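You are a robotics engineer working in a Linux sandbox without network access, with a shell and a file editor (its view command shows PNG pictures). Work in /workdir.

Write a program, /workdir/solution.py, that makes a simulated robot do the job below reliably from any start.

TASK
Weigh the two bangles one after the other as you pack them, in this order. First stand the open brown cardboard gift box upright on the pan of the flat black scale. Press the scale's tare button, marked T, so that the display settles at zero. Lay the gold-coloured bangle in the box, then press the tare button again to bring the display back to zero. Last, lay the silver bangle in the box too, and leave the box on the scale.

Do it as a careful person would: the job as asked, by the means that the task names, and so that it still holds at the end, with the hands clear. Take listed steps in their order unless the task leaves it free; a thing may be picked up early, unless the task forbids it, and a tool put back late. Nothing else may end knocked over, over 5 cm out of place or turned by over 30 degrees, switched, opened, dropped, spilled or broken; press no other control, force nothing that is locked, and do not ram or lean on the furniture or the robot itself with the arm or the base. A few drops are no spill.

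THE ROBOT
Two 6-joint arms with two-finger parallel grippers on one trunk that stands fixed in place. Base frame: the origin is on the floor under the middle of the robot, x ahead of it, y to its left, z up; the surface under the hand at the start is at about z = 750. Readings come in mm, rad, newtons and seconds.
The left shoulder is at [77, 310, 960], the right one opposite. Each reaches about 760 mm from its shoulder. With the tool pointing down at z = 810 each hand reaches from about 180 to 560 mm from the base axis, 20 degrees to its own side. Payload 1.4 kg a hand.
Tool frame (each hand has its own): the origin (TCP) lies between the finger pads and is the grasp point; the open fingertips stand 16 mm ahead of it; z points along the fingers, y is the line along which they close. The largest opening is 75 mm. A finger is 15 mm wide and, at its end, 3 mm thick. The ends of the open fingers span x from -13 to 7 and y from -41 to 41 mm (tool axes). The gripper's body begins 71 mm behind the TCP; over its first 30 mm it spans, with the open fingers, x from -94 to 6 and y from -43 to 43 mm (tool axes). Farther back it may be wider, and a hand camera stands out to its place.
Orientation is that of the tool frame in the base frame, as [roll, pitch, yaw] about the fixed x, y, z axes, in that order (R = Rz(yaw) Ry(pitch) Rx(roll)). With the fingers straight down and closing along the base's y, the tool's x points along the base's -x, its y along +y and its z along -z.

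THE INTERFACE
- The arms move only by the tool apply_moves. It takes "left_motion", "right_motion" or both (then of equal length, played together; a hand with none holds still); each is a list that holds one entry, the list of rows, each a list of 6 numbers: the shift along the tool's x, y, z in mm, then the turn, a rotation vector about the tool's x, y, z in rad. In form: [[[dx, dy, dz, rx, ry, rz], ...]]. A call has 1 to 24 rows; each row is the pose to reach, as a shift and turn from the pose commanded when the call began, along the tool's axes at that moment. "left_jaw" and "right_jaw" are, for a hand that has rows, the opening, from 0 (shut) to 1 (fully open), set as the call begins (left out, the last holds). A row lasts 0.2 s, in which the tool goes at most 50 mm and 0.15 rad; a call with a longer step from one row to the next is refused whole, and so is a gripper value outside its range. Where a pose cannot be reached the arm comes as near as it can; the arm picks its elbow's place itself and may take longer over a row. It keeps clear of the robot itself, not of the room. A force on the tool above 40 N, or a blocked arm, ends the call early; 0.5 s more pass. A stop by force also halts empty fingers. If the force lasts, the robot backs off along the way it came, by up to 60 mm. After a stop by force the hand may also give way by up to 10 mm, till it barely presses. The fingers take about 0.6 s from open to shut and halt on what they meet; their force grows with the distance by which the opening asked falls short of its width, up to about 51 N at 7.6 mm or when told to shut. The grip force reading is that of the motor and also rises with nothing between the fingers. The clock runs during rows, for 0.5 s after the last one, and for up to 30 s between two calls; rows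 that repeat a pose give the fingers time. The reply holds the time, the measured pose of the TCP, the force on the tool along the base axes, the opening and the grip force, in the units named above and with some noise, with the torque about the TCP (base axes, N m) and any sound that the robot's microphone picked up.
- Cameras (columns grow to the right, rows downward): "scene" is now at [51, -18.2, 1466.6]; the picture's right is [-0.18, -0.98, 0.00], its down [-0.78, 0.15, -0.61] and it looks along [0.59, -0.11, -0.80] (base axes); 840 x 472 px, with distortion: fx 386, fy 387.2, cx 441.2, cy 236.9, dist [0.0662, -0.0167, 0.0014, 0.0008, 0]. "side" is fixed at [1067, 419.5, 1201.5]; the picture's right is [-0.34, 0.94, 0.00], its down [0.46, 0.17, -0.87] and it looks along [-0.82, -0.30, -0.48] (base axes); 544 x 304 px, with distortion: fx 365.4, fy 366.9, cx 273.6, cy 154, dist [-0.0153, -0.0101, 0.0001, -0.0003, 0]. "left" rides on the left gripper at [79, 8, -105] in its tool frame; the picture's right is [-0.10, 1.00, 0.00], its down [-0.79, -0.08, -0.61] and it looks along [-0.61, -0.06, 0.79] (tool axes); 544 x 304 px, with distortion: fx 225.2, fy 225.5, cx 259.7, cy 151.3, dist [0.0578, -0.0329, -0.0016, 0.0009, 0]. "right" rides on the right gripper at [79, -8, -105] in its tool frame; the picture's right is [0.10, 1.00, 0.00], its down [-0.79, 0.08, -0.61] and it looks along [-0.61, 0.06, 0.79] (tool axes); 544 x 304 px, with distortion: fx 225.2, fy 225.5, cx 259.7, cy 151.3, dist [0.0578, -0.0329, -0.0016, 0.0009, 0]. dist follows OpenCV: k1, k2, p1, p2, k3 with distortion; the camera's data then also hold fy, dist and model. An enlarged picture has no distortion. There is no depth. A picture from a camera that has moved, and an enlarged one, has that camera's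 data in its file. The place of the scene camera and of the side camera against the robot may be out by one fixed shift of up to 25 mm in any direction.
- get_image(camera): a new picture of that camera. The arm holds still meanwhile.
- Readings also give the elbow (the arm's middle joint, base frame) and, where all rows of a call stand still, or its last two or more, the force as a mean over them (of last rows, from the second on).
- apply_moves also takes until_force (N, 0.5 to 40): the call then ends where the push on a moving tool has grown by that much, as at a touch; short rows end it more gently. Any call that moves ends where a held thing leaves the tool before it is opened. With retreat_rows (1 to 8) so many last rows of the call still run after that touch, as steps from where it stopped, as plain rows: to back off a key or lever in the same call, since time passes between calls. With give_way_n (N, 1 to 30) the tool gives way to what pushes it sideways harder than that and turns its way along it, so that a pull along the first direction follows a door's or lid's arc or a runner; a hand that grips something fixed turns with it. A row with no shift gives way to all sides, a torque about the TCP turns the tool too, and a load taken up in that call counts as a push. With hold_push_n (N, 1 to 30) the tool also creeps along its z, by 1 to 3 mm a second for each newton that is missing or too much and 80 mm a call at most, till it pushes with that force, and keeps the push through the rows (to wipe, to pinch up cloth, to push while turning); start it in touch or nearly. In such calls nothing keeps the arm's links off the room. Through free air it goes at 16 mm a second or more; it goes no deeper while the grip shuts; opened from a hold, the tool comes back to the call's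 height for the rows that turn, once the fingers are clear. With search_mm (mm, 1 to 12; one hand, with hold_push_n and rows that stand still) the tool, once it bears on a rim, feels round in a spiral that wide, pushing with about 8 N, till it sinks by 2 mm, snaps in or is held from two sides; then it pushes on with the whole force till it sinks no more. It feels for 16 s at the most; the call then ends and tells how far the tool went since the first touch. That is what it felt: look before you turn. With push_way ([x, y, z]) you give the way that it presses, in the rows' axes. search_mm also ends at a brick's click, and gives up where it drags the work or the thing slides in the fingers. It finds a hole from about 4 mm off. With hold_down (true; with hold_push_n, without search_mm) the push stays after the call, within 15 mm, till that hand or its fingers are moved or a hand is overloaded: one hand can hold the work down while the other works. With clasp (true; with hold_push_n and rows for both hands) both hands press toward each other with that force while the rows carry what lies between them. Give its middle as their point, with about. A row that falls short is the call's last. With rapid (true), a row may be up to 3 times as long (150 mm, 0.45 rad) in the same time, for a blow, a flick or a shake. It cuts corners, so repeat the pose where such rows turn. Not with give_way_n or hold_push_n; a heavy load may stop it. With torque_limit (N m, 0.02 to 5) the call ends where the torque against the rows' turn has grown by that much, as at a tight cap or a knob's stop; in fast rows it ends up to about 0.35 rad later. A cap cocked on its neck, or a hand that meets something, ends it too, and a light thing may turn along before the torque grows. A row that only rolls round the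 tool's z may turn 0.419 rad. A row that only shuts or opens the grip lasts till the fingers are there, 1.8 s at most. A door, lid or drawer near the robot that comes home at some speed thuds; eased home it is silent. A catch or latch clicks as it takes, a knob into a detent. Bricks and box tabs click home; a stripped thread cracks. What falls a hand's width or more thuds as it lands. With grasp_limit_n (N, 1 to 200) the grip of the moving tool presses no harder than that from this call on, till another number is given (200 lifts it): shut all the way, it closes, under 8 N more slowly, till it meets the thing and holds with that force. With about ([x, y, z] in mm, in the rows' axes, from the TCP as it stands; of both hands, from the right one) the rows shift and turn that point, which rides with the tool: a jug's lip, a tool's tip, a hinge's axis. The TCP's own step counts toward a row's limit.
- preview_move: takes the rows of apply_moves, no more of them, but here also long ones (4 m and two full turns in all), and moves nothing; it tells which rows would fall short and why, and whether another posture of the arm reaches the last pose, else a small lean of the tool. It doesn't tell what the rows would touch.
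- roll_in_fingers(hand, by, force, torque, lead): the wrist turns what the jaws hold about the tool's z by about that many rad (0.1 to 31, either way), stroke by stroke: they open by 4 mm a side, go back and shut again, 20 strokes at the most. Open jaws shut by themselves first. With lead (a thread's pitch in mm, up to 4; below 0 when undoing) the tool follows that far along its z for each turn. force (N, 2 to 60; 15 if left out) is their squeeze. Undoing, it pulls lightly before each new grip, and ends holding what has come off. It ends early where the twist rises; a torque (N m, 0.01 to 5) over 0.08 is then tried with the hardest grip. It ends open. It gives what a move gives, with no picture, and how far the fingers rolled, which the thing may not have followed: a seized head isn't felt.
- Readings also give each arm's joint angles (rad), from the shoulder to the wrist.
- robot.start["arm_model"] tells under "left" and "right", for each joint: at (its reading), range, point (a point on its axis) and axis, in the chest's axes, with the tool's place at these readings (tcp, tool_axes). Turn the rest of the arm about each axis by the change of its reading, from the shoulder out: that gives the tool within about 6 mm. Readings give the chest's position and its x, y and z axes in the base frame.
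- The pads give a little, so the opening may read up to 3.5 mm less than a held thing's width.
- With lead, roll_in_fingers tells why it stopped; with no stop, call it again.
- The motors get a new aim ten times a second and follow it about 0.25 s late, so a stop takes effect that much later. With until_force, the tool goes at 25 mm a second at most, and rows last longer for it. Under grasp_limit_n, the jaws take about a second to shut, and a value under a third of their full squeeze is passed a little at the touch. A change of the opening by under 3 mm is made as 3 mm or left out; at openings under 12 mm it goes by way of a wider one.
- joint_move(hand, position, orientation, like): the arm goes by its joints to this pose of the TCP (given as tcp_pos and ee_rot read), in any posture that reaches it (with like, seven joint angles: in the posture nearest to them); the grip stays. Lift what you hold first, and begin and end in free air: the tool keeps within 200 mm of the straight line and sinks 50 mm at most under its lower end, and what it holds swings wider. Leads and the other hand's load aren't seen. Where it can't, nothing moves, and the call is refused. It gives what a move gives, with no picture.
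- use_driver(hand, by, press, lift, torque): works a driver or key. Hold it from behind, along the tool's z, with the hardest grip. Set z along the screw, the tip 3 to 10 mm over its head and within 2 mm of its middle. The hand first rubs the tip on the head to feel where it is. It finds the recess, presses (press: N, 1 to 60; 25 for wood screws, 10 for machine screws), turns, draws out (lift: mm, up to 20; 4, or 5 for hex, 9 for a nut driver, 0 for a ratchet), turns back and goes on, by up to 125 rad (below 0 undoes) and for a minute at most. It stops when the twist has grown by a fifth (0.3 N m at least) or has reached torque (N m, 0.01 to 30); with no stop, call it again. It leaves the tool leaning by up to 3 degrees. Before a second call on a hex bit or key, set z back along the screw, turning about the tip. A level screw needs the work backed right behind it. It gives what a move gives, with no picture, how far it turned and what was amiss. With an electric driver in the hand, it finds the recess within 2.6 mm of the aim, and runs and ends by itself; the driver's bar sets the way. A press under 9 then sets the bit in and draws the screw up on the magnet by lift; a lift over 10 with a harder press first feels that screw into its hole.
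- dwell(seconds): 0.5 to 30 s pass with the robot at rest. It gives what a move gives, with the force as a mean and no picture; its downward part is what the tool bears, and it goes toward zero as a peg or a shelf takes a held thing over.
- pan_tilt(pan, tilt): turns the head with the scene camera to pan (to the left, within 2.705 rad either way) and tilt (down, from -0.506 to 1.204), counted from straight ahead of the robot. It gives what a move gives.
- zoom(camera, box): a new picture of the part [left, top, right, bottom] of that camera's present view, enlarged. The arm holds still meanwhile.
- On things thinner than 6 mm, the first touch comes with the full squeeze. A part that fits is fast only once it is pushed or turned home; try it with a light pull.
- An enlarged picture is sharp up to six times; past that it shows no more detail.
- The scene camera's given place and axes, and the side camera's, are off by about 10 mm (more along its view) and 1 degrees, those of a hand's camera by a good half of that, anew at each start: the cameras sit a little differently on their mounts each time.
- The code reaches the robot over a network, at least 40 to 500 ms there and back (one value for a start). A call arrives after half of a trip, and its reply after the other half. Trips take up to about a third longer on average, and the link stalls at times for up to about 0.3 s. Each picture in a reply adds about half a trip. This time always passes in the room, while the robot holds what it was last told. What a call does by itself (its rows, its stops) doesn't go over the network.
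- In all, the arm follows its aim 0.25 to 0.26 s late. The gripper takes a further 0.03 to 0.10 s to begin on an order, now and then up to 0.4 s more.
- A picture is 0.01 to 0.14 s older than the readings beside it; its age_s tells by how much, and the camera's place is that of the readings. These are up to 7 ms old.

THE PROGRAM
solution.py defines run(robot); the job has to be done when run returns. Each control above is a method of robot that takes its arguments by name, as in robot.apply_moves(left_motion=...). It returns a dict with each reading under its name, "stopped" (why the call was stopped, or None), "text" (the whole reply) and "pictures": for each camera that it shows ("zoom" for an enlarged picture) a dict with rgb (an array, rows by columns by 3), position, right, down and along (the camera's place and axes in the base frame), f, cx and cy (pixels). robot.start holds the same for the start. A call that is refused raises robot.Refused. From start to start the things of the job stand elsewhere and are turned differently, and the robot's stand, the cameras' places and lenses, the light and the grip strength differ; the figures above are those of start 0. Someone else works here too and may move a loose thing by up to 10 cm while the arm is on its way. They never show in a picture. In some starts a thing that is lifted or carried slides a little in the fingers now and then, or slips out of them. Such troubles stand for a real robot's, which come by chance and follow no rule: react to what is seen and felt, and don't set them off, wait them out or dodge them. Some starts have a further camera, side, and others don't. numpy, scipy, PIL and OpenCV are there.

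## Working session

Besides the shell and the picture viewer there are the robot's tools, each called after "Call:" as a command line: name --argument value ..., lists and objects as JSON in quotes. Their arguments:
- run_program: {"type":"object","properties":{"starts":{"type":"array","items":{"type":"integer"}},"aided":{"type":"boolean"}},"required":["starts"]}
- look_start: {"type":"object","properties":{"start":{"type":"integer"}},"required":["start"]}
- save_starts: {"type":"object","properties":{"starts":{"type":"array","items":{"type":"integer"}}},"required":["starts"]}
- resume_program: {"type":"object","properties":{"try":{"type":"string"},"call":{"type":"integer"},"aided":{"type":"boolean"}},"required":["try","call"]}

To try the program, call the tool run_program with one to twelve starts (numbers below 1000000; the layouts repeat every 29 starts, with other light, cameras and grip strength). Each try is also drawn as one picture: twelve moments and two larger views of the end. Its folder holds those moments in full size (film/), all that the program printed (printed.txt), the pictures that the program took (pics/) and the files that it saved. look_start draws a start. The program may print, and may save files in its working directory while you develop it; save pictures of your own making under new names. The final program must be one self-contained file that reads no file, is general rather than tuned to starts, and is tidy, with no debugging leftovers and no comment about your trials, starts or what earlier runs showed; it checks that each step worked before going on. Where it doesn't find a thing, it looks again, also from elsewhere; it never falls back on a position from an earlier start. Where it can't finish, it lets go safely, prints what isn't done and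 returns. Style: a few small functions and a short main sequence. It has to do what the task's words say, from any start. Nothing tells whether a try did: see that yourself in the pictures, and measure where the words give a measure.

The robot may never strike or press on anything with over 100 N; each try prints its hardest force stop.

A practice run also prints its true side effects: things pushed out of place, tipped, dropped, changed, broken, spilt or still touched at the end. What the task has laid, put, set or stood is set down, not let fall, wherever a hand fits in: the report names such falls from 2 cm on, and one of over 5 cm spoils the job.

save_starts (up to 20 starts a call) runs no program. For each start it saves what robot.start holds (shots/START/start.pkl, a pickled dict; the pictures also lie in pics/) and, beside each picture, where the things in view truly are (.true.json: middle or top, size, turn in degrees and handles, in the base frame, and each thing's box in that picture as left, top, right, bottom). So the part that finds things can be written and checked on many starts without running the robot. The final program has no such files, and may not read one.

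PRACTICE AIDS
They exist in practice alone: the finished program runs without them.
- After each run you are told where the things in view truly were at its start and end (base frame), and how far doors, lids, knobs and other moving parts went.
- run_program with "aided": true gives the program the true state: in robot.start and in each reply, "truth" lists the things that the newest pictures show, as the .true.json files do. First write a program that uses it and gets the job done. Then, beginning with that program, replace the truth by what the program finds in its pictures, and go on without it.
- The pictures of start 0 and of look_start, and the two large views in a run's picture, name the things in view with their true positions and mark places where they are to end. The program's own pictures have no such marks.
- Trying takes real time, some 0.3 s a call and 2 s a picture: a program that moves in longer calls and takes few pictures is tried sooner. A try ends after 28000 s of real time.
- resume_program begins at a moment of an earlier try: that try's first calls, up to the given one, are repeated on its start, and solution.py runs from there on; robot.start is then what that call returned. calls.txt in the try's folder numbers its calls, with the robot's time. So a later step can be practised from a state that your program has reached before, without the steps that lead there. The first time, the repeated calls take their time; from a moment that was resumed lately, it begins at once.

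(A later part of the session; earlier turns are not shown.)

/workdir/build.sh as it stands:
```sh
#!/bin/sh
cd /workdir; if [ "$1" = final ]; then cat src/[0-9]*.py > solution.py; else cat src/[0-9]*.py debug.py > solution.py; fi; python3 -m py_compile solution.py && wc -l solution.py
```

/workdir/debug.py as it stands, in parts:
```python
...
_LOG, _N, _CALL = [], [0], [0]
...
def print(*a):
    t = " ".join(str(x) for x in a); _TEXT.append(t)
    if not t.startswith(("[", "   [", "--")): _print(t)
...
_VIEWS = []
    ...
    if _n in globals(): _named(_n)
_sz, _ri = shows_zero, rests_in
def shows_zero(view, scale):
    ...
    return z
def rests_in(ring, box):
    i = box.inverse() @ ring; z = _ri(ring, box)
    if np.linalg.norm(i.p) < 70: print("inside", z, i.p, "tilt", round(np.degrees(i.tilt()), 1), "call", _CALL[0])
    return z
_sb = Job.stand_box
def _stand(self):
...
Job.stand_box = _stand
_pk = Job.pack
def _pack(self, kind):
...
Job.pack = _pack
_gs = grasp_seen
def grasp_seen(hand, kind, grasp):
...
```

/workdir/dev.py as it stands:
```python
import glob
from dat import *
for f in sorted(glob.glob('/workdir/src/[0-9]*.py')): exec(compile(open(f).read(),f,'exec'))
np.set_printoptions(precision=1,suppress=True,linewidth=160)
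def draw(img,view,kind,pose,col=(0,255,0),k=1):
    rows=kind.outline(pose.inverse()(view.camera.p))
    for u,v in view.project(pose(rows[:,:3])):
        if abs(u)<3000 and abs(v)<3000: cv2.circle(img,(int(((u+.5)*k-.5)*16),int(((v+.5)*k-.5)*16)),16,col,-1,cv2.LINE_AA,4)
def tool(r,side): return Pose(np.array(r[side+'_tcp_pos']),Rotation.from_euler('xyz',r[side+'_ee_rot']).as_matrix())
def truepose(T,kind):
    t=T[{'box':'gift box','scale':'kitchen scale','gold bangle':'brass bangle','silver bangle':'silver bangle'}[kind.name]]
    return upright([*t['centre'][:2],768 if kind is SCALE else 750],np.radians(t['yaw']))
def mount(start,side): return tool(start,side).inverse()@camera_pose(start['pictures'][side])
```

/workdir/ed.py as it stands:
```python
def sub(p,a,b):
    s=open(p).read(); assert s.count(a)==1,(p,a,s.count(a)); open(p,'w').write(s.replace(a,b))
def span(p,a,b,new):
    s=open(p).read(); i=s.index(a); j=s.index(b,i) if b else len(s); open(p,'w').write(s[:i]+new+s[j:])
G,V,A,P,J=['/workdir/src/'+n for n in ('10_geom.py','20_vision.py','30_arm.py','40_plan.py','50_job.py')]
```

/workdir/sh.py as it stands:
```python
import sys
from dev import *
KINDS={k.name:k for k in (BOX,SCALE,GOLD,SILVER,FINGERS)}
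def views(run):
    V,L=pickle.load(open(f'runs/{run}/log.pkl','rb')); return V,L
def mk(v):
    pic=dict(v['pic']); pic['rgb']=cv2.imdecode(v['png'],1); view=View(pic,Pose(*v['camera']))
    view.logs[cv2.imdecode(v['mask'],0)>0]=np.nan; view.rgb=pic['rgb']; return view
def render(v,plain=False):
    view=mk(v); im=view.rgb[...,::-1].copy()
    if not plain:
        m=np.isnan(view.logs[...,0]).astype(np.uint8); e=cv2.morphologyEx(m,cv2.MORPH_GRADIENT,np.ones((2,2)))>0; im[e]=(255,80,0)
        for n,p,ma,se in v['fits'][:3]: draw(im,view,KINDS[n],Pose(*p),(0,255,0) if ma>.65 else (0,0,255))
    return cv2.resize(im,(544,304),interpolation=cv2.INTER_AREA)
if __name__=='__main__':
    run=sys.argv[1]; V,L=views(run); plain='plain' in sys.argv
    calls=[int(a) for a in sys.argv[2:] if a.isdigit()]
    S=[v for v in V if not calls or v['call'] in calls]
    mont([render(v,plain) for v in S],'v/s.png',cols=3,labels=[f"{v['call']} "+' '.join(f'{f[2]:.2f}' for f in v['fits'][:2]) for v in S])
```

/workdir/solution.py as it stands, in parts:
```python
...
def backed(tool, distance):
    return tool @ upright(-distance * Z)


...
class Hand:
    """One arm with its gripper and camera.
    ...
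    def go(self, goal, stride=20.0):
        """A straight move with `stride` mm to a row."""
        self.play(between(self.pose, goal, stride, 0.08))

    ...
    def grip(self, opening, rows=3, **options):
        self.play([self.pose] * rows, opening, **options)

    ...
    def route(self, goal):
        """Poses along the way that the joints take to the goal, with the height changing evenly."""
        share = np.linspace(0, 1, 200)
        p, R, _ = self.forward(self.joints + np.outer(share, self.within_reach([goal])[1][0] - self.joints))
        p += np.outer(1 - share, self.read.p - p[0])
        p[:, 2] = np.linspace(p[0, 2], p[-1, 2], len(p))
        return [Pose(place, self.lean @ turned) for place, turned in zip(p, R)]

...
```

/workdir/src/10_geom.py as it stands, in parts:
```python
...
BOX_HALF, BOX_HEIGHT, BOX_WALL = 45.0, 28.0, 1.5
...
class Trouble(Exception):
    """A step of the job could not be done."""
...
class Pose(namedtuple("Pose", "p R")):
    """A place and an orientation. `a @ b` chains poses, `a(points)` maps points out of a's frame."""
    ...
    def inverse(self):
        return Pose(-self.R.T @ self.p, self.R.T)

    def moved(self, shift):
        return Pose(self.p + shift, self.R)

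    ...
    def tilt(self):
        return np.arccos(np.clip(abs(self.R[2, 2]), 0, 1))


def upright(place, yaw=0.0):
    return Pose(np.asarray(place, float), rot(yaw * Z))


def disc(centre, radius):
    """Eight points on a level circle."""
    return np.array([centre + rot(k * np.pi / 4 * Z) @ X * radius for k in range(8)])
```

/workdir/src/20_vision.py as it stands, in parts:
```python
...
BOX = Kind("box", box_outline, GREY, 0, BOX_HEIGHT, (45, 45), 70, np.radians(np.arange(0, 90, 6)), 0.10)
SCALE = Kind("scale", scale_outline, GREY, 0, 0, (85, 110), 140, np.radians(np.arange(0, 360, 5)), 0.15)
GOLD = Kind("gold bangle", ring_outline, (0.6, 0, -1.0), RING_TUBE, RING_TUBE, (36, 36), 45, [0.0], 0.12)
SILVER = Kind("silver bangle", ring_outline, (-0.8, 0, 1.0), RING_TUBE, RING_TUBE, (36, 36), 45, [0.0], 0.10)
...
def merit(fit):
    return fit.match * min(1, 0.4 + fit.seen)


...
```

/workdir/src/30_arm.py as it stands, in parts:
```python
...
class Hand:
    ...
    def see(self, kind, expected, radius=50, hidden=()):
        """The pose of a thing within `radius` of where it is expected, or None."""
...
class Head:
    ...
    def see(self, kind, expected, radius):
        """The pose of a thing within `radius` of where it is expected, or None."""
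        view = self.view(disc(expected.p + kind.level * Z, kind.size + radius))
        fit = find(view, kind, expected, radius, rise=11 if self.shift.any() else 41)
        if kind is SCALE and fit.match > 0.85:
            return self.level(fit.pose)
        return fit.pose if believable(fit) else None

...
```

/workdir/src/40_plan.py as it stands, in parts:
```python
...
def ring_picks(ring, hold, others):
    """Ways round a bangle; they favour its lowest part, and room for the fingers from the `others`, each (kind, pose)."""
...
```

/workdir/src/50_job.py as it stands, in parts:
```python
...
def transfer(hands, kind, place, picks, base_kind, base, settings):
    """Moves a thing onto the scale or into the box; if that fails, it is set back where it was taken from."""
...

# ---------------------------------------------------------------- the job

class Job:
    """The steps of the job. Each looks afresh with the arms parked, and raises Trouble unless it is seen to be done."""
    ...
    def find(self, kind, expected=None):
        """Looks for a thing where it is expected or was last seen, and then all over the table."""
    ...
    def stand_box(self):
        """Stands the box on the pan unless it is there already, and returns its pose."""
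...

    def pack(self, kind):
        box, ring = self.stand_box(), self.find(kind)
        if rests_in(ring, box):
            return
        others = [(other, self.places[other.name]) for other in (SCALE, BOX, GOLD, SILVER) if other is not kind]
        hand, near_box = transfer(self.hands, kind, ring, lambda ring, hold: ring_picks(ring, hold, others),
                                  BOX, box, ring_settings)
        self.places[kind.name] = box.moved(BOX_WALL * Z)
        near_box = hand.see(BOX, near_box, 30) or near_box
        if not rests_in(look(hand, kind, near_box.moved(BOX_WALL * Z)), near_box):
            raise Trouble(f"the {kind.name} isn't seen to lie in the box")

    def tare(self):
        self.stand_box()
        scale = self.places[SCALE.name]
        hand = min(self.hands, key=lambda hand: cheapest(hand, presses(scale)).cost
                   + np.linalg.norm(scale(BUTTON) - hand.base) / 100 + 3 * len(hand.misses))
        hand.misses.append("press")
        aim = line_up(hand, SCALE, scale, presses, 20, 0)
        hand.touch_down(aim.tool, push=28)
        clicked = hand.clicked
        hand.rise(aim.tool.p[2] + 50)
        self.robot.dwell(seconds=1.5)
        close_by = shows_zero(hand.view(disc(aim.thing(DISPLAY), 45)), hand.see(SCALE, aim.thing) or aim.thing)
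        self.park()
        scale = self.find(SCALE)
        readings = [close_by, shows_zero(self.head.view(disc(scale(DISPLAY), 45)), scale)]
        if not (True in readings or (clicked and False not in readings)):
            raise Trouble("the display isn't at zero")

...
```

```bash
cd /workdir && cat > t30.py <<'E'
from sh import *
import os,collections
R=collections.defaultdict(list)
for run in sorted(os.listdir('runs')):
    if run[:3] not in ('012','013') or run in('012_start136','012_start141'): continue
    V,L=views(run)
    sin=[v['call'] for v in V if v['fits'] and v['args'][0][0]=='find' and v['fits'][0][0]=='silver bangle' and v['args'][0][1][0][2]>762]
    gin=[v['call'] for v in V if v['fits'] and v['args'][0][0]=='find' and v['fits'][0][0]=='gold bangle' and v['args'][0][1][0][2]>762]
    sheld=[v['call'] for v in V if v['fits'] and v['args'][0][0]=='refine' and v['fits'][0][0]=='silver bangle' and v['camera'][0][2]<1200]
    if not sin or not sheld: continue
    done=set()
    for v in V:
        if not v['fits'] or v['args'][0][0]!='find' or v['fits'][0][0]!='box': continue
        n,p,m,s=v['fits'][0]; head=bool(v['camera'][0][2]>1200)
        if p[0][2]<761 or m<.7: continue
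        stage='gold' if gin[0]-1<=v['call']<sheld[0] else 'both' if sin[0]-1<=v['call'] else None
        if stage is None or (head,stage) in done: continue
        done.add((head,stage))
        view=mk(v); box=Pose(*p)
        for kind in (GOLD,SILVER):
            f=find(view,kind,upright(box.p+BOX_WALL*Z),20)
            i=box.inverse()@f.pose
            R[head,stage,kind.name].append(f"{merit(f):.2f}/{np.abs(i.p[:2]).max():.0f}/{np.degrees(i.tilt()):.0f}")
for k in sorted(R): print(k,' '.join(sorted(R[k])))
E
python3 t30.py
```

```text
(False, 'both', 'gold bangle') 0.15/12/3 0.15/14/1 0.18/14/2 0.19/15/2 0.23/22/0 0.45/8/1 0.54/12/8 0.54/2/1 0.55/6/3 0.55/8/3 0.58/3/1 0.59/17/1 0.62/12/5 0.67/4/3 0.71/2/2 0.73/4/1 0.73/5/2 0.73/6/3 0.74/3/2 0.76/7/3 0.77/5/1 0.79/1/1
(False, 'both', 'silver bangle') 0.06/21/3 0.09/25/2 0.09/31/1 0.15/25/0 0.17/42/1 0.26/6/3 0.28/0/0 0.31/10/1 0.38/11/1 0.38/11/2 0.38/16/0 0.39/6/0 0.44/12/0 0.51/7/1 0.95/4/2 0.97/6/1 1.00/2/1 1.00/3/1 1.00/4/1 1.00/4/1 1.00/5/1 1.00/5/2
(False, 'gold', 'gold bangle') 0.09/22/4 0.13/15/3 0.16/15/1 0.17/13/1 0.17/13/2 0.17/14/2 0.17/15/0 0.17/17/0 0.17/23/1 0.18/30/0 0.19/13/1 0.19/27/1 0.20/14/1 0.64/6/3 0.67/5/3 0.68/3/5 0.70/4/3 0.70/5/1 0.73/5/1 0.75/6/4 0.77/4/3 0.78/4/2
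(False, 'gold', 'silver bangle') 0.03/23/1 0.03/24/1 0.04/23/2 0.04/8/3 0.05/21/0 0.05/28/1 0.06/25/2 0.09/12/1 0.11/39/2 0.11/40/1 0.13/7/1 0.14/24/1 0.14/34/0 0.15/2/1 0.17/48/4 0.18/8/0 0.19/3/1 0.20/11/1 0.21/10/1 0.21/8/3 0.22/10/1 0.25/9/0
(True, 'both', 'gold bangle') 0.09/16/1 0.11/14/0 0.13/17/0 0.13/19/1 0.15/13/0 0.43/1/8 0.50/4/1 0.51/6/1 0.52/2/3 0.53/2/1 0.53/8/5 0.55/11/7 0.57/3/1 0.57/3/6 0.57/5/4 0.58/4/0 0.60/2/5 0.61/5/1 0.62/5/3 0.62/5/4 0.63/4/1 0.63/6/3
(True, 'both', 'silver bangle') 0.03/25/0 0.04/7/1 0.07/15/0 0.07/30/0 0.08/34/0 0.92/5/0 0.93/3/0 0.93/7/0 0.97/8/1 0.98/11/1 0.98/7/0 1.00/10/0 1.00/10/1 1.00/10/1 1.00/12/0 1.00/14/0 1.00/5/1 1.00/6/0 1.00/6/2 1.00/8/1 1.00/8/1 1.00/9/0
(True, 'gold', 'gold bangle') 0.09/11/0 0.09/20/0 0.10/17/1 0.10/24/0 0.11/12/0 0.11/13/0 0.11/15/1 0.11/19/0 0.11/28/0 0.12/15/0 0.13/11/1 0.13/13/1 0.15/15/0 0.58/3/1 0.59/6/1 0.60/6/0 0.61/4/0 0.66/5/1 0.72/7/1 0.74/4/1 0.75/3/1 0.75/4/2
(True, 'gold', 'silver bangle') 0.03/5/0 0.04/17/0 0.04/18/1 0.04/26/0 0.05/10/0 0.05/10/0 0.06/28/1 0.06/31/0 0.06/32/0 0.06/9/0 0.08/34/1 0.08/36/1 0.10/4/0 0.11/24/0 0.12/7/0 0.14/13/4 0.14/5/1 0.16/7/1 0.16/9/0 0.16/9/0 0.17/14/1 0.20/10/0
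```

```bash
cd /workdir && cp -r src src_v2 && cat > e5.py <<'E'
from ed import *
span(J,'def rests_in(ring, box):','# ---------------------------------------------------------------- the job','''def lies_in(eye, kind, box):
    """Whether the head or a hand sees a bangle inside the box, clear of its rim; gold shows only faintly on cardboard."""
    fit = find(eye.view(disc(box.p, 85)), kind, upright(box(BOX_WALL * Z)), 20)
    inside = box.inverse() @ fit.pose
    return merit(fit) > 0.42 and np.abs(inside.p[:2]).max() < 18 and inside.tilt() < 0.35


''')
span(J,'    def pack(self, kind):','    def tare(self):','''    def pack(self, kind):
        box = self.stand_box()
        if lies_in(self.head, kind, box):
            return
        others = [(other, self.places[other.name]) for other in (SCALE, BOX, GOLD, SILVER) if other is not kind]
        hand, near_box = transfer(self.hands, kind, self.find(kind), lambda ring, hold: ring_picks(ring, hold, others),
                                  BOX, box, ring_settings)
        self.places[kind.name] = box.moved(BOX_WALL * Z)
        if not lies_in(hand, kind, hand.see(BOX, near_box, 30) or near_box):
            raise Trouble(f"the {kind.name} isn't seen to lie in the box")

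''')
D='/workdir/debug.py'
sub(D,'_sz, _ri = shows_zero, rests_in','_sz, _ri = shows_zero, lies_in')
span(D,'def rests_in(ring, box):','_sb = Job','''def lies_in(eye, kind, box):
    z = _ri(eye, kind, box); n, p, m, s = _VIEWS[-1].fits[-1]; i = box.inverse() @ Pose(*p)
    print("inside" if m > .3 else "   [] inside", type(eye).__name__, n, z, f"m{m:.2f}", i.p, "tilt", round(np.degrees(i.tilt()), 1), "call", _CALL[0])
    return z
''')
span(D,'_pk = Job.pack','_gs = grasp_seen','')
E
python3 e5.py && ./build.sh
```

```text
1093 solution.py
```

```bash
cd /workdir && cat > inject.py <<'E'

# ================= recovery test: lets go of each thing once on its way
_dropped, _carry, _follow = set(), carry, Hand.follow
def carry(hand, kind, grasp, goal):
    if kind.name in _dropped: return _carry(hand, kind, grasp, goal)
    _dropped.add(kind.name)
    share = np.random.default_rng(int(abs(hand.robot.start["right_tcp_pos"][0]) * 10) + len(_dropped)).uniform(0.05, 1)
    def follow(self, route, **k):
        _follow(self, route[:max(2, int(share * len(route)))], **k)
        self.grip(14, rows=5); self.go(backed(self.pose, 3)); self.grip(0, rows=5)
        raise Trouble(f"TEST let go of the {kind.name} at {share:.2f}, width {self.opening}")
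    Hand.follow = follow
    try: _carry(hand, kind, grasp, goal)
    finally: Hand.follow = _follow
E
cat src/[0-9]*.py debug.py inject.py > solution.py && python3 -m py_compile solution.py && echo ok
```

```text
ok
```

Call:
run_program --starts '[116,118,120,122,142,148]'

```text
start 116: the program ran to its end; ended at 344 s after 188 calls; force stops 0; side effects: none; picture: runs/014_start116/film.png
truly, at the start (base frame, mm): gift box middle [696.0, 194.0, 764.0], turned -31.0 degrees; kitchen scale pan top [550.0, -55.0, 768.0], turned -135.0 degrees; kitchen scale tare button middle [438.0, -21.0, 769.0], slid to -0.0 (shut 0.0, open 2.0); brass bangle middle [393.0, -107.0, 752.0], turned -142.0 degrees; gift box top [696.0, 194.0, 751.0], turned -31.0 degrees; silver bangle middle [400.0, -262.0, 752.0], turned -135.0 degrees; kitchen scale middle [537.0, -42.0, 759.0], turned -135.0 degrees; pliers middle [595.0, -294.0, 758.0], turned -65.0 degrees; teaspoon middle [488.0, -417.0, 757.0], turned -50.0 degrees; ruler middle [580.0, -410.0, 751.0], turned -43.0 degrees
truly, at the end (base frame, mm): gift box middle [544.0, -57.0, 782.0], turned -103.0 degrees; kitchen scale pan top [550.0, -55.0, 768.0], turned -135.0 degrees; kitchen scale tare button middle [438.0, -21.0, 769.0], slid to -0.0 (shut 0.0, open 2.0); brass bangle middle [444.0, -89.0, 765.0], turned -151.0 degrees; gift box top [544.0, -57.0, 769.0], turned -103.0 degrees; silver bangle middle [400.0, -262.0, 752.0], turned -135.0 degrees
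truly, parts that move: kitchen scale tare button slides from 0 (shut) to 2 (open) mm: -0 at the start, -0 to 1.3 on the way, -0 at the end; bead organiser lid turns from 0 (shut) to 110 (open) degrees: -0 at the start, -0 to -0 on the way, -0 at the end
Setback: TEST let go of the box at 0.44, width 0.0
Setback: TEST let go of the gold bangle at 0.26, width 0.0
Setback: the gold bangle is nowhere to be seen
Setback: the gold bangle is nowhere to be seen
Setback: the gold bangle is nowhere to be seen
Setback: the gold bangle is nowhere to be seen
Setback: the gold bangle is nowhere to be seen
Not done: lay the gold bangle in the box; tare the gold bangle; lay the silver bangle in the box; leave the box on the scale

start 118: the program ran to its end; ended at 386 s after 230 calls; force stops 0; side effects: none; picture: runs/014_start118/film.png
truly, at the start (base frame, mm): gift box middle [607.0, 228.0, 764.0], turned -38.0 degrees; kitchen scale pan top [550.0, 16.0, 768.0], turned -135.0 degrees; kitchen scale tare button middle [438.0, 50.0, 769.0], slid to -0.0 (shut 0.0, open 2.0); brass bangle middle [426.0, -76.0, 752.0], turned -82.0 degrees; gift box top [607.0, 228.0, 751.0], turned -38.0 degrees; silver bangle middle [404.0, -207.0, 752.0], turned -36.0 degrees; pliers middle [595.0, -223.0, 758.0], turned -65.0 degrees; kitchen scale middle [537.0, 28.0, 759.0], turned -135.0 degrees; teaspoon middle [488.0, -346.0, 757.0], turned -50.0 degrees; ruler middle [580.0, -339.0, 751.0], turned -43.0 degrees
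truly, at the end (base frame, mm): gift box middle [545.0, 11.0, 782.0], turned -103.0 degrees; kitchen scale pan top [550.0, 16.0, 768.0], turned -135.0 degrees; kitchen scale tare button middle [438.0, 50.0, 769.0], slid to -0.0 (shut 0.0, open 2.0); brass bangle middle [483.0, -45.0, 775.0], turned -65.0 degrees; gift box top [545.0, 11.0, 769.0], turned -103.0 degrees; silver bangle middle [404.0, -207.0, 752.0], turned -36.0 degrees
truly, parts that move: kitchen scale tare button slides from 0 (shut) to 2 (open) mm: -0 at the start, -0 to 2 on the way, -0 at the end; bead organiser lid turns from 0 (shut) to 110 (open) degrees: -0 at the start, -0 to -0 on the way, -0 at the end
Setback: TEST let go of the box at 0.37, width 0.5
ZERO? None 84
Setback: TEST let go of the gold bangle at 0.45, width 0.0
Setback: the gold bangle is nowhere to be seen
Setback: the gold bangle is nowhere to be seen
Setback: the gold bangle is nowhere to be seen
Setback: the gold bangle is nowhere to be seen
Setback: the gold bangle is nowhere to be seen
Not done: lay the gold bangle in the box; tare the gold bangle; lay the silver bangle in the box; leave the box on the scale

start 120: the program ran to its end; ended at 388 s after 247 calls; force stops 0; side effects: none; picture: runs/014_start120/film.png
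truly, at the start (base frame, mm): gift box middle [707.0, 148.0, 764.0], turned -166.0 degrees; kitchen scale pan top [550.0, 16.0, 768.0], turned -135.0 degrees; kitchen scale tare button middle [438.0, 50.0, 769.0], slid to -0.0 (shut 0.0, open 2.0); brass bangle middle [355.0, -45.0, 752.0], turned -111.0 degrees; gift box top [707.0, 148.0, 751.0], turned -166.0 degrees; silver bangle middle [362.0, -212.0, 752.0], turned -22.0 degrees; pliers middle [595.0, -223.0, 758.0], turned -65.0 degrees; kitchen scale middle [537.0, 28.0, 759.0], turned -135.0 degrees; teaspoon middle [488.0, -346.0, 757.0], turned -50.0 degrees; ruler middle [580.0, -339.0, 751.0], turned -43.0 degrees
truly, at the end (base frame, mm): gift box middle [540.0, 17.0, 782.0], turned -165.0 degrees; kitchen scale pan top [550.0, 16.0, 768.0], turned -135.0 degrees; kitchen scale tare button middle [438.0, 50.0, 769.0], slid to -0.0 (shut 0.0, open 2.0); brass bangle middle [545.0, 18.0, 772.0], turned -117.0 degrees; gift box top [540.0, 17.0, 769.0], turned -165.0 degrees; silver bangle middle [501.0, -57.0, 776.0], turned -43.0 degrees
truly, parts that move: kitchen scale tare button slides from 0 (shut) to 2 (open) mm: -0 at the start, -0 to 2 on the way, -0 at the end; bead organiser lid turns from 0 (shut) to 110 (open) degrees: -0 at the start, -0 to -0 on the way, -0 at the end; middle left bead cabinet drawer slides from 0 (shut) to 125 (open) mm: 0 at the start, 0 to 0 on the way, 0 at the end; top third bead cabinet drawer slides from 0 (shut) to 125 (open) mm: 0 at the start, 0 to 0 on the way, 0 at the end; middle third bead cabinet drawer slides from 0 (shut) to 125 (open) mm: 0 at the start, 0 to 0 on the way, 0 at the end
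Setback: TEST let go of the box at 0.45, width 0.0
ZERO? None 82
Setback: TEST let go of the gold bangle at 0.28, width 0.0
inside Hand gold bangle True m0.77 [ 4.8 -0.3  1.7] tilt 1.0 call 150
ZERO? None 165
Setback: TEST let go of the silver bangle at 0.75, width 0.0
Setback: the silver bangle is nowhere to be seen
Setback: the silver bangle is nowhere to be seen
Setback: the silver bangle is nowhere to be seen
Setback: the silver bangle is nowhere to be seen
Setback: the silver bangle is nowhere to be seen
Not done: lay the silver bangle in the box; leave the box on the scale

start 122: the program ran to its end; ended at 439 s after 248 calls; force stops 0; side effects: none; picture: runs/014_start122/film.png
truly, at the start (base frame, mm): gift box middle [607.0, 215.0, 764.0], turned -144.0 degrees; kitchen scale pan top [479.0, -55.0, 768.0], turned -135.0 degrees; kitchen scale tare button middle [367.0, -21.0, 769.0], slid to -0.0 (shut 0.0, open 2.0); brass bangle middle [338.0, -124.0, 752.0], turned 49.0 degrees; gift box top [607.0, 215.0, 751.0], turned -144.0 degrees; silver bangle middle [339.0, -269.0, 752.0], turned -160.0 degrees; pliers middle [524.0, -294.0, 758.0], turned -65.0 degrees; kitchen scale middle [467.0, -42.0, 759.0], turned -135.0 degrees; teaspoon middle [417.0, -417.0, 757.0], turned -50.0 degrees; ruler middle [509.0, -410.0, 751.0], turned -43.0 degrees
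truly, at the end (base frame, mm): gift box middle [478.0, -56.0, 782.0], turned -161.0 degrees; kitchen scale pan top [479.0, -55.0, 768.0], turned -135.0 degrees; kitchen scale tare button middle [367.0, -21.0, 769.0], slid to -0.0 (shut 0.0, open 2.0); brass bangle middle [482.0, -55.0, 772.0], turned 42.0 degrees; gift box top [478.0, -56.0, 769.0], turned -161.0 degrees; silver bangle middle [482.0, -59.0, 777.0], turned -131.0 degrees
truly, parts that move: kitchen scale tare button slides from 0 (shut) to 2 (open) mm: -0 at the start, -0 to 1 on the way, -0 at the end; bead organiser lid turns from 0 (shut) to 110 (open) degrees: -0 at the start, -0 to -0 on the way, -0 at the end; top right bead cabinet drawer slides from 0 (shut) to 125 (open) mm: 0 at the start, 0 to 0 on the way, 0 at the end; middle right bead cabinet drawer slides from 0 (shut) to 125 (open) mm: 0 at the start, 0 to 0 on the way, 0 at the end; top third bead cabinet drawer slides from 0 (shut) to 125 (open) mm: 0 at the start, 0 to 0 on the way, 0 at the end; middle third bead cabinet drawer slides from 0 (shut) to 125 (open) mm: 0 at the start, 0 to 0 on the way, 0 at the end
Setback: TEST let go of the box at 0.99, width 0.9
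Setback: TEST let go of the gold bangle at 0.61, width 0.0
inside Hand gold bangle True m0.75 [ 3.  -0.3  2.4] tilt 0.6 call 161
Setback: TEST let go of the silver bangle at 0.53, width 0.0
inside Hand silver bangle True m1.00 [ 2.5 -3.8  5.6] tilt 1.0 call 244
Done: both bangles are weighed and lie in the box on the scale.

start 142: the program ran to its end; ended at 464 s after 231 calls; force stops 0; side effects: none; picture: runs/014_start142/film.png
truly, at the start (base frame, mm): gift box middle [590.0, 194.0, 764.0], turned 76.0 degrees; kitchen scale pan top [479.0, -55.0, 768.0], turned -135.0 degrees; kitchen scale tare button middle [367.0, -21.0, 769.0], slid to -0.0 (shut 0.0, open 2.0); brass bangle middle [279.0, -257.0, 752.0], turned -105.0 degrees; gift box top [590.0, 194.0, 751.0], turned 76.0 degrees; silver bangle middle [392.0, -227.0, 752.0], turned -139.0 degrees; pliers middle [524.0, -294.0, 758.0], turned -65.0 degrees; kitchen scale middle [467.0, -42.0, 759.0], turned -135.0 degrees; teaspoon middle [417.0, -417.0, 757.0], turned -50.0 degrees; ruler middle [509.0, -410.0, 751.0], turned -43.0 degrees
truly, at the end (base frame, mm): gift box middle [482.0, -57.0, 782.0], turned 77.0 degrees; kitchen scale pan top [479.0, -55.0, 768.0], turned -135.0 degrees; kitchen scale tare button middle [367.0, -21.0, 769.0], slid to -0.0 (shut 0.0, open 2.0); brass bangle middle [486.0, -55.0, 772.0], turned -109.0 degrees; gift box top [482.0, -57.0, 769.0], turned 77.0 degrees; silver bangle middle [484.0, -55.0, 777.0], turned -136.0 degrees
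truly, parts that move: kitchen scale tare button slides from 0 (shut) to 2 (open) mm: -0 at the start, -0 to 1.9 on the way, -0 at the end; bead organiser lid turns from 0 (shut) to 110 (open) degrees: -0 at the start, -0 to -0 on the way, -0 at the end; top third bead cabinet drawer slides from 0 (shut) to 125 (open) mm: 0 at the start, 0 to 0 on the way, 0 at the end
Setback: TEST let go of the box at 0.52, width 0.0
Setback: TEST let go of the gold bangle at 0.26, width 0.0
inside Hand gold bangle True m0.76 [ 3.8 -2.4  3.9] tilt 1.9 call 144
Setback: TEST let go of the silver bangle at 0.24, width 0.0
inside Hand silver bangle True m1.00 [2.7 2.1 5.3] tilt 1.3 call 227
Done: both bangles are weighed and lie in the box on the scale.

start 148: the program ran to its end; ended at 381 s after 247 calls; force stops 0; side effects: none; picture: runs/014_start148/film.png
truly, at the start (base frame, mm): gift box middle [696.0, 113.0, 764.0], turned -175.0 degrees; kitchen scale pan top [550.0, -55.0, 768.0], turned -135.0 degrees; kitchen scale tare button middle [438.0, -20.0, 769.0], slid to -0.0 (shut 0.0, open 2.0); brass bangle middle [337.0, -274.0, 752.0], turned 79.0 degrees; gift box top [696.0, 113.0, 751.0], turned -175.0 degrees; silver bangle middle [438.0, -212.0, 752.0], turned 122.0 degrees; kitchen scale middle [537.0, -42.0, 759.0], turned -135.0 degrees; pliers middle [595.0, -294.0, 758.0], turned -65.0 degrees; teaspoon middle [488.0, -417.0, 757.0], turned -50.0 degrees
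truly, at the end (base frame, mm): gift box middle [545.0, -57.0, 782.0], turned 170.0 degrees; kitchen scale pan top [550.0, -55.0, 768.0], turned -135.0 degrees; kitchen scale tare button middle [438.0, -20.0, 769.0], slid to -0.0 (shut 0.0, open 2.0); brass bangle middle [548.0, -56.0, 772.0], turned 85.0 degrees; gift box top [545.0, -57.0, 769.0], turned 170.0 degrees; silver bangle middle [504.0, -149.0, 765.0], turned 120.0 degrees
truly, parts that move: kitchen scale tare button slides from 0 (shut) to 2 (open) mm: -0 at the start, -0 to 2 on the way, -0 at the end; bead organiser lid turns from 0 (shut) to 110 (open) degrees: -0 at the start, -0 to -0 on the way, -0 at the end
Setback: TEST let go of the box at 0.72, width 0.4
Setback: TEST let go of the gold bangle at 0.24, width 0.0
inside Hand gold bangle True m0.71 [ 2.3 -1.9  3.7] tilt 2.5 call 149
Setback: TEST let go of the silver bangle at 0.44, width 0.0
Setback: the silver bangle is nowhere to be seen
Setback: the silver bangle is nowhere to be seen
Setback: the silver bangle is nowhere to be seen
Setback: the silver bangle is nowhere to be seen
Setback: the silver bangle is nowhere to be seen
Not done: lay the silver bangle in the box; leave the box on the scale
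```

```bash
cd /workdir && ./build.sh; for s in 116 118 120 148; do echo == $s; grep -n "Setback\|bangle" runs/014_start$s/debug.txt | tail -32 | head -18 | cut -c1-170; done; ls runs/014_start116/film runs/014_start116/pics | tail -30
```

```text
1093 solution.py
== 116
158:   [149] find gold bangle m0.42 s1.00 p[463.6 -80.6 765.3] d[ 5.6 -0.6 -2.7] yaw-0 tilt0.8 cpu0.8
159:   [151] refine gold bangle m0.50 s1.00 p[459.1 -76.2 752.5] d[-2.9  1.8  2.5] yaw0 tilt2.4 cpu0.0
160:   [152] find gold bangle m0.39 s1.00 p[463.2 -76.8 756.7] d[1.2 1.2 6.7] yaw-0 tilt2.1 cpu0.9
161:   [153] find gold bangle m0.41 s1.00 p[463.5 -76.9 756.3] d[ 11.5  -2.9 -11.7] yaw-0 tilt3.2 cpu0.9
162:   [155] refine gold bangle m0.45 s0.25 p[-110.3 -148.   750.7] d[ -4.3 -12.    0.7] yaw0 tilt0.0 cpu0.0
163:   [156] find gold bangle m0.55 s1.00 p[464.3 -92.7 762.7] d[ 6.3 -0.7 -5.3] yaw0 tilt6.5 cpu1.0
164:   [157] find gold bangle m0.10 s0.25 p[-112.5 -151.9  750.3] d[ -6.5 -15.9   0.3] yaw0 tilt0.0 cpu0.9
165:   [158] find gold bangle m0.10 s0.25 p[-109.5 -148.6  768.1] d[ -5.5 -14.6   0.1] yaw0 tilt0.0 cpu1.1
166:Setback: the gold bangle is nowhere to be seen
170:   [161] find gold bangle m0.13 s1.00 p[580.8 -79.6 773. ] d[ 19.5 -18.4   0.4] yaw0 tilt0.4 cpu0.9
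171:   [] inside Head gold bangle False m0.13 [-13.1 -23.3   2. ] tilt 0.5 call 161
172:   [162] find gold bangle m0.09 s1.00 p[ 398.7 -103.3  751.8] d[-12.2  -3.7   1.5] yaw0 tilt0.5 cpu1.0
173:   [165] find gold bangle m0.44 s1.00 p[468.  -81.3 757. ] d[ 10.   -3.3 -11. ] yaw0 tilt1.9 cpu0.9
174:   [167] refine gold bangle m0.55 s1.00 p[458.5 -76.  753.1] d[-3.5  2.   3.1] yaw0 tilt4.0 cpu0.0
175:   [168] find gold bangle m0.42 s1.00 p[468.4 -78.2 747.2] d[ 6.4 -0.2 -2.8] yaw-0 tilt2.8 cpu0.9
176:   [169] find gold bangle m0.60 s1.00 p[456.  -75.5 762. ] d[ 6.  -1.5 -6. ] yaw2 tilt12.8 cpu0.9
177:   [171] refine gold bangle m0.29 s0.23 p[-110.3 -142.9  750.6] d[-4.3 -8.9  0.6] yaw0 tilt0.0 cpu0.0
178:   [172] find gold bangle m0.56 s1.00 p[460.8 -91.5 766.6] d[ 2.8 -1.5 -1.4] yaw-1 tilt11.0 cpu1.1
== 118
203:   [193] find gold bangle m0.66 s0.32 p[-75.7  16.4 769.3] d[ -3.7 -15.6   1.3] yaw-0 tilt0.2 cpu1.0
204:   [194] find gold bangle m0.61 s0.32 p[-76.9  17.6 758.2] d[-2.9 -2.4 -9.8] yaw0 tilt0.2 cpu1.0
205:   [195] find gold bangle m0.59 s0.33 p[-77.7  17.8 751.1] d[ -3.7 -16.2   1.1] yaw0 tilt0.2 cpu1.0
206:   [196] find gold bangle m0.61 s0.32 p[-77.7  18.  750.4] d[-1.7 -4.   0.4] yaw0 tilt0.1 cpu0.8
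207:Setback: the gold bangle is nowhere to be seen
211:   [199] find gold bangle m0.12 s1.00 p[535.7  -4.9 772.3] d[  5.9 -16.6   1.6] yaw0 tilt1.3 cpu1.0
212:   [] inside Head gold bangle False m0.12 [  9.7 -14.7   3.1] tilt 1.3 call 199
213:   [200] find gold bangle m0.09 s1.00 p[412.2 -54.9 748.6] d[ 7.2 24.5 -0.9] yaw-0 tilt0.2 cpu0.9
214:   [204] refine gold bangle m0.66 s0.35 p[1088.4 -380.6  749.9] d[-1.6 -0.6 -0.1] yaw-0 tilt0.8 cpu0.0
215:   [205] find gold bangle m0.25 s0.05 p[1051.6 -372.5  768.5] d[-10.4  -2.5   0.5] yaw-0 tilt0.0 cpu0.9
216:   [206] find gold bangle m0.08 s0.40 p[1108.2 -353.5  749.6] d[18.2 26.5 -0.4] yaw0 tilt0.7 cpu0.8
217:   [207] find gold bangle m0.00 s0.00 p[ 986. -416.  750.] d[0. 0. 0.] yaw0 tilt0.0 cpu0.8
218:   [208] find gold bangle m0.04 s0.37 p[ 970.1 -376.   767.9] d[ 8.1 28.  -0.1] yaw0 tilt0.1 cpu1.0
219:   [210] refine gold bangle m0.67 s0.27 p[-77.3  18.4 749.9] d[ -3.3 -15.6  -0.1] yaw-0 tilt0.1 cpu0.0
220:   [211] find gold bangle m0.62 s0.32 p[-77.1  16.5 751.9] d[ -3.1 -17.5   1.9] yaw-0 tilt0.3 cpu1.1
221:   [212] find gold bangle m0.64 s0.32 p[-77.3  16.4 750.7] d[-1.3 -3.6  0.7] yaw-0 tilt0.2 cpu1.0
222:   [213] find gold bangle m0.70 s0.32 p[-75.3  15.1 769.3] d[ -3.3 -16.9   1.3] yaw-0 tilt0.2 cpu0.9
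223:Setback: the gold bangle is nowhere to be seen
== 120
163:inside Hand gold bangle True m0.77 [ 4.8 -0.3  1.7] tilt 1.0 call 150
186:   [174] find silver bangle m0.18 s1.00 p[540.5  37.7 770.7] d[ 7.4  6.1 -0.6] yaw0 tilt0.5 cpu0.9
187:   [] inside Head silver bangle False m0.18 [8.8 3.8 0.9] tilt 0.3 call 174
188:   [175] find silver bangle m1.00 s1.00 p[ 360.  -200.8  751.6] d[-0.1 -0.1  0.4] yaw-0 tilt0.4 cpu0.0
189:-- transfer silver bangle
192:-- take silver bangle
194:   [180] find silver bangle m1.00 s0.90 p[ 364.7 -214.2  752.5] d[  4.7 -13.4   0.8] yaw0 tilt0.5 cpu0.0
196:   [182] find silver bangle m1.00 s0.82 p[ 364.9 -213.4  751.9] d[ 0.5  0.1 -0.5] yaw0 tilt0.2 cpu0.0
203:-- put silver bangle
204:   [189] refine silver bangle m1.00 s0.65 p[ 367.8 -212.9  778. ] d[ 0.4  0.1 -0.3] yaw-60 tilt1.8 cpu0.0
213:Setback: TEST let go of the silver bangle at 0.75, width 0.0
218:   [201] find silver bangle m0.19 s1.00 p[533.9  36.7 779.7] d[1.2 4.9 8.1] yaw0 tilt0.7 cpu1.0
219:   [] inside Head silver bangle False m0.19 [2.5 4.4 9.6] tilt 0.6 call 201
220:   [202] find silver bangle m0.06 s1.00 p[ 383.  -188.8  752.4] d[23.  12.   0.8] yaw-0 tilt0.5 cpu1.1
221:Setback: the silver bangle is nowhere to be seen
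225:   [210] find silver bangle m0.17 s1.00 p[533.7  34.6 781.1] d[2.1 3.6 8.1] yaw0 tilt0.6 cpu0.9
226:   [] inside Head silver bangle False m0.17 [3.  2.9 9.6] tilt 0.4 call 210
227:   [211] find silver bangle m0.06 s1.00 p[ 390.7 -183.   750.6] d[30.7 17.8 -1. ] yaw-0 tilt0.2 cpu0.9
== 148
189:   [174] find silver bangle m0.16 s1.00 p[543.  -49.1 772.3] d[8.  0.7 0.8] yaw-0 tilt0.3 cpu0.9
190:   [] inside Head silver bangle False m0.16 [7.8 2.1 2.3] tilt 0.2 call 174
191:   [175] find silver bangle m1.00 s1.00 p[ 429.8 -205.4  752.1] d[ 1.1 -0.7 -2.5] yaw-0 tilt0.3 cpu0.0
192:-- transfer silver bangle
195:-- take silver bangle
197:   [180] find silver bangle m1.00 s0.90 p[ 440.5 -211.8  751.5] d[10.7 -6.4 -0.5] yaw-0 tilt0.5 cpu0.0
199:   [182] find silver bangle m1.00 s0.80 p[ 439.  -211.3  749.4] d[-1.2 -0.3 -2. ] yaw-0 tilt0.4 cpu0.0
206:-- put silver bangle
207:   [189] refine silver bangle m1.00 s0.63 p[ 436.3 -212.1  777.1] d[-0.4 -1.   0.6] yaw-81 tilt0.6 cpu0.0
216:Setback: TEST let go of the silver bangle at 0.44, width 0.0
221:   [201] find silver bangle m0.16 s1.00 p[540.8 -41.8 773.2] d[6.3 7.9 1.4] yaw-0 tilt2.0 cpu0.9
222:   [] inside Head silver bangle False m0.16 [4.8 8.9 2.9] tilt 2.2 call 201
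223:   [202] find silver bangle m0.12 s1.00 p[ 442.2 -174.2  750.9] d[12.4 31.2 -1.2] yaw-0 tilt0.4 cpu0.9
224:Setback: the silver bangle is nowhere to be seen
228:   [210] find silver bangle m0.17 s1.00 p[545.9 -31.2 774.3] d[5.2 7.9 3. ] yaw0 tilt1.5 cpu0.9
229:   [] inside Head silver bangle False m0.17 [ 8.7 -3.7  4.4] tilt 1.6 call 210
230:   [211] find silver bangle m0.11 s1.00 p[ 447.2 -162.6  752. ] d[17.4 42.8 -0.1] yaw0 tilt0.8 cpu0.9
231:Setback: the silver bangle is nowhere to be seen
203_zoom.json
203_zoom.png
204_zoom.json
204_zoom.png
205_zoom.json
205_zoom.png
206_zoom.json
206_zoom.png
207_zoom.json
207_zoom.png
208_zoom.json
208_zoom.png
211_zoom.json
211_zoom.png
212_zoom.json
212_zoom.png
213_zoom.json
213_zoom.png
215_zoom.json
215_zoom.png
216_zoom.json
216_zoom.png
218_zoom.json
218_zoom.png
219_zoom.json
219_zoom.png
220_zoom.json
220_zoom.png
222_zoom.json
222_zoom.png
```

View /workdir/runs/014_start118/film.png

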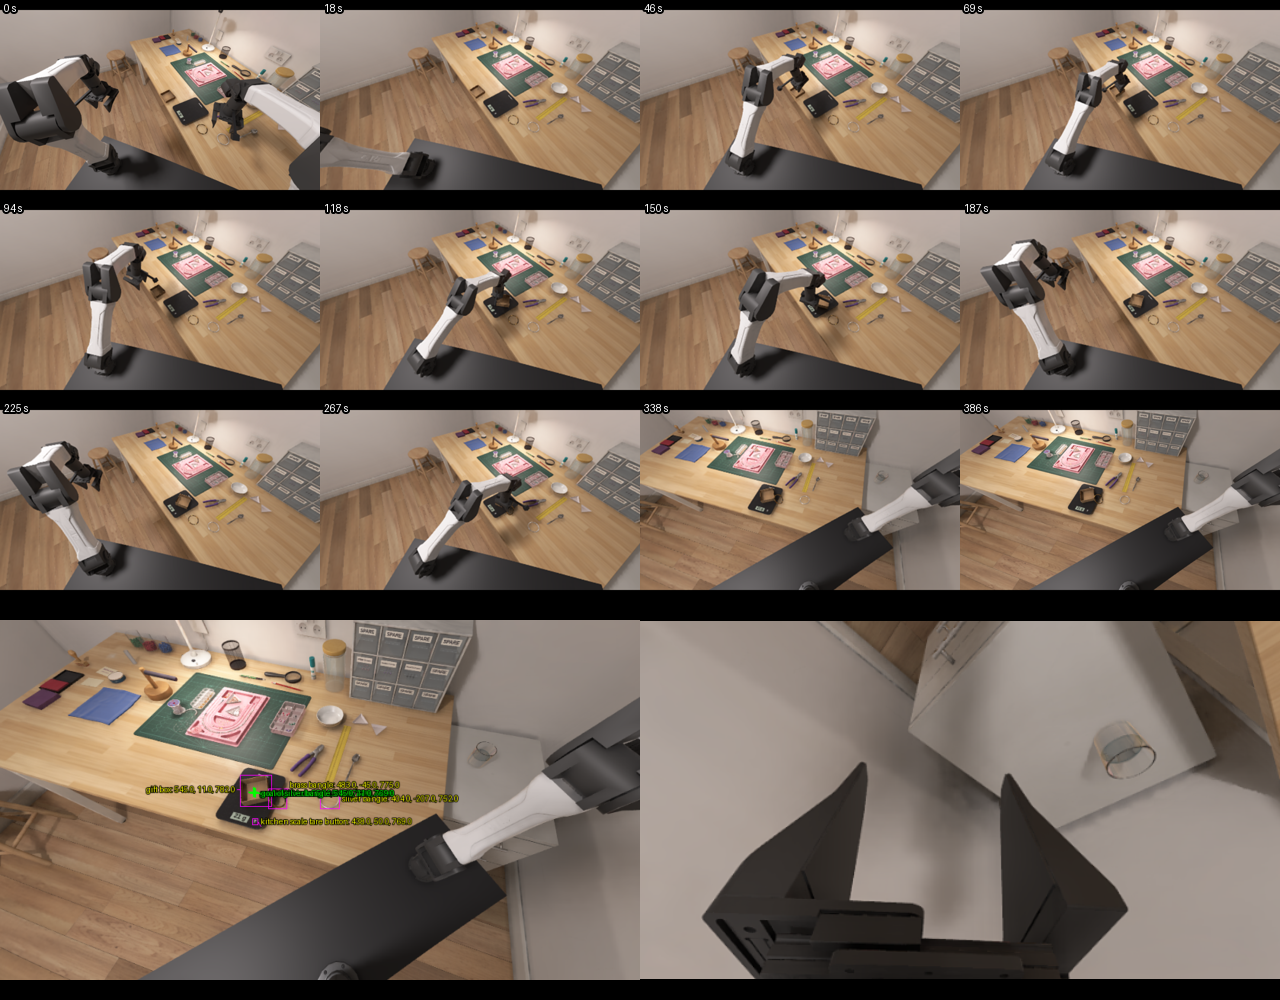

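```bash
cd /workdir && cat sh2.py | head -20; for s in 116 118 120 148; do grep -n "find scale" runs/014_start$s/debug.txt | tail -3 | cut -c1-100; done
```

```text
from sh import *
ims=[];lab=[];plain='plain' in sys.argv
for a in sys.argv[1:]:
    if ':' not in a: continue
    run,calls=a.split(':'); V,L=views(run if 'start' in run else sorted(glob.glob(f'runs/*_start{run}'))[-1][5:])
    for c in calls.split(','):
        for v in V:
            if v['call']==int(c): ims.append(render(v,plain)); lab.append(f"{run[-8:]}:{c} "+' '.join(f'{f[2]:.2f}/{f[3]:.2f}' for f in v['fits'][:1]))
mont(ims,'v/s.png',cols=3,labels=lab)
152:   [143] find scale m1.00 s1.36 p[557.6 -46.5 767.7] d[ 0.3  0.  -0.3] yaw-136 tilt0.1 cpu0.1
167:   [159] find scale m1.00 s1.36 p[556.4 -46.4 768.1] d[-0.1  0.   0.1] yaw-136 tilt0.1 cpu0.0
180:   [173] find scale m1.00 s1.36 p[556.7 -45.6 767.6] d[ 0.3 -0.1 -0.4] yaw-136 tilt0.1 cpu0.1
193:   [181] find scale m0.99 s1.36 p[521.8  31.1 768.3] d[-0.2 -0.   0.3] yaw-136 tilt0.1 cpu0.0
208:   [197] find scale m0.99 s1.36 p[522.7  31.6 768.3] d[-0.3 -0.   0.3] yaw-136 tilt0.1 cpu0.0
224:   [214] find scale m0.99 s1.36 p[523.6  30.4 767.4] d[ 0.5  0.  -0.6] yaw-136 tilt0.2 cpu0.1
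229:   [218] find scale m1.00 s1.36 p[531.   43.9 767.7] d[ 0.3  0.1 -0.3] yaw-134 tilt0.0 cpu0.0
236:   [228] find scale m1.00 s1.36 p[530.2  43.8 768.4] d[-0.4 -0.1  0.4] yaw-134 tilt0.1 cpu0.0
243:   [238] find scale m1.00 s1.36 p[530.9  43.8 767.9] d[ 0.1 -0.  -0.1] yaw-134 tilt0.0 cpu0.0
232:   [218] find scale m1.00 s1.36 p[534.  -23.1 767.5] d[ 0.4  0.1 -0.5] yaw-135 tilt0.1 cpu0.1
239:   [228] find scale m1.00 s1.36 p[533.3 -23.1 767.6] d[ 0.3  0.  -0.4] yaw-135 tilt0.1 cpu0.0
247:   [238] find scale m1.00 s1.36 p[532.1 -23.4 768.6] d[-0.4 -0.2  0.6] yaw-135 tilt0.1 cpu0.0
```

```bash
cd /workdir && python3 sh2.py 116:173,172 118:214 120:238 148:238 plain
```

```text
(no output)
```

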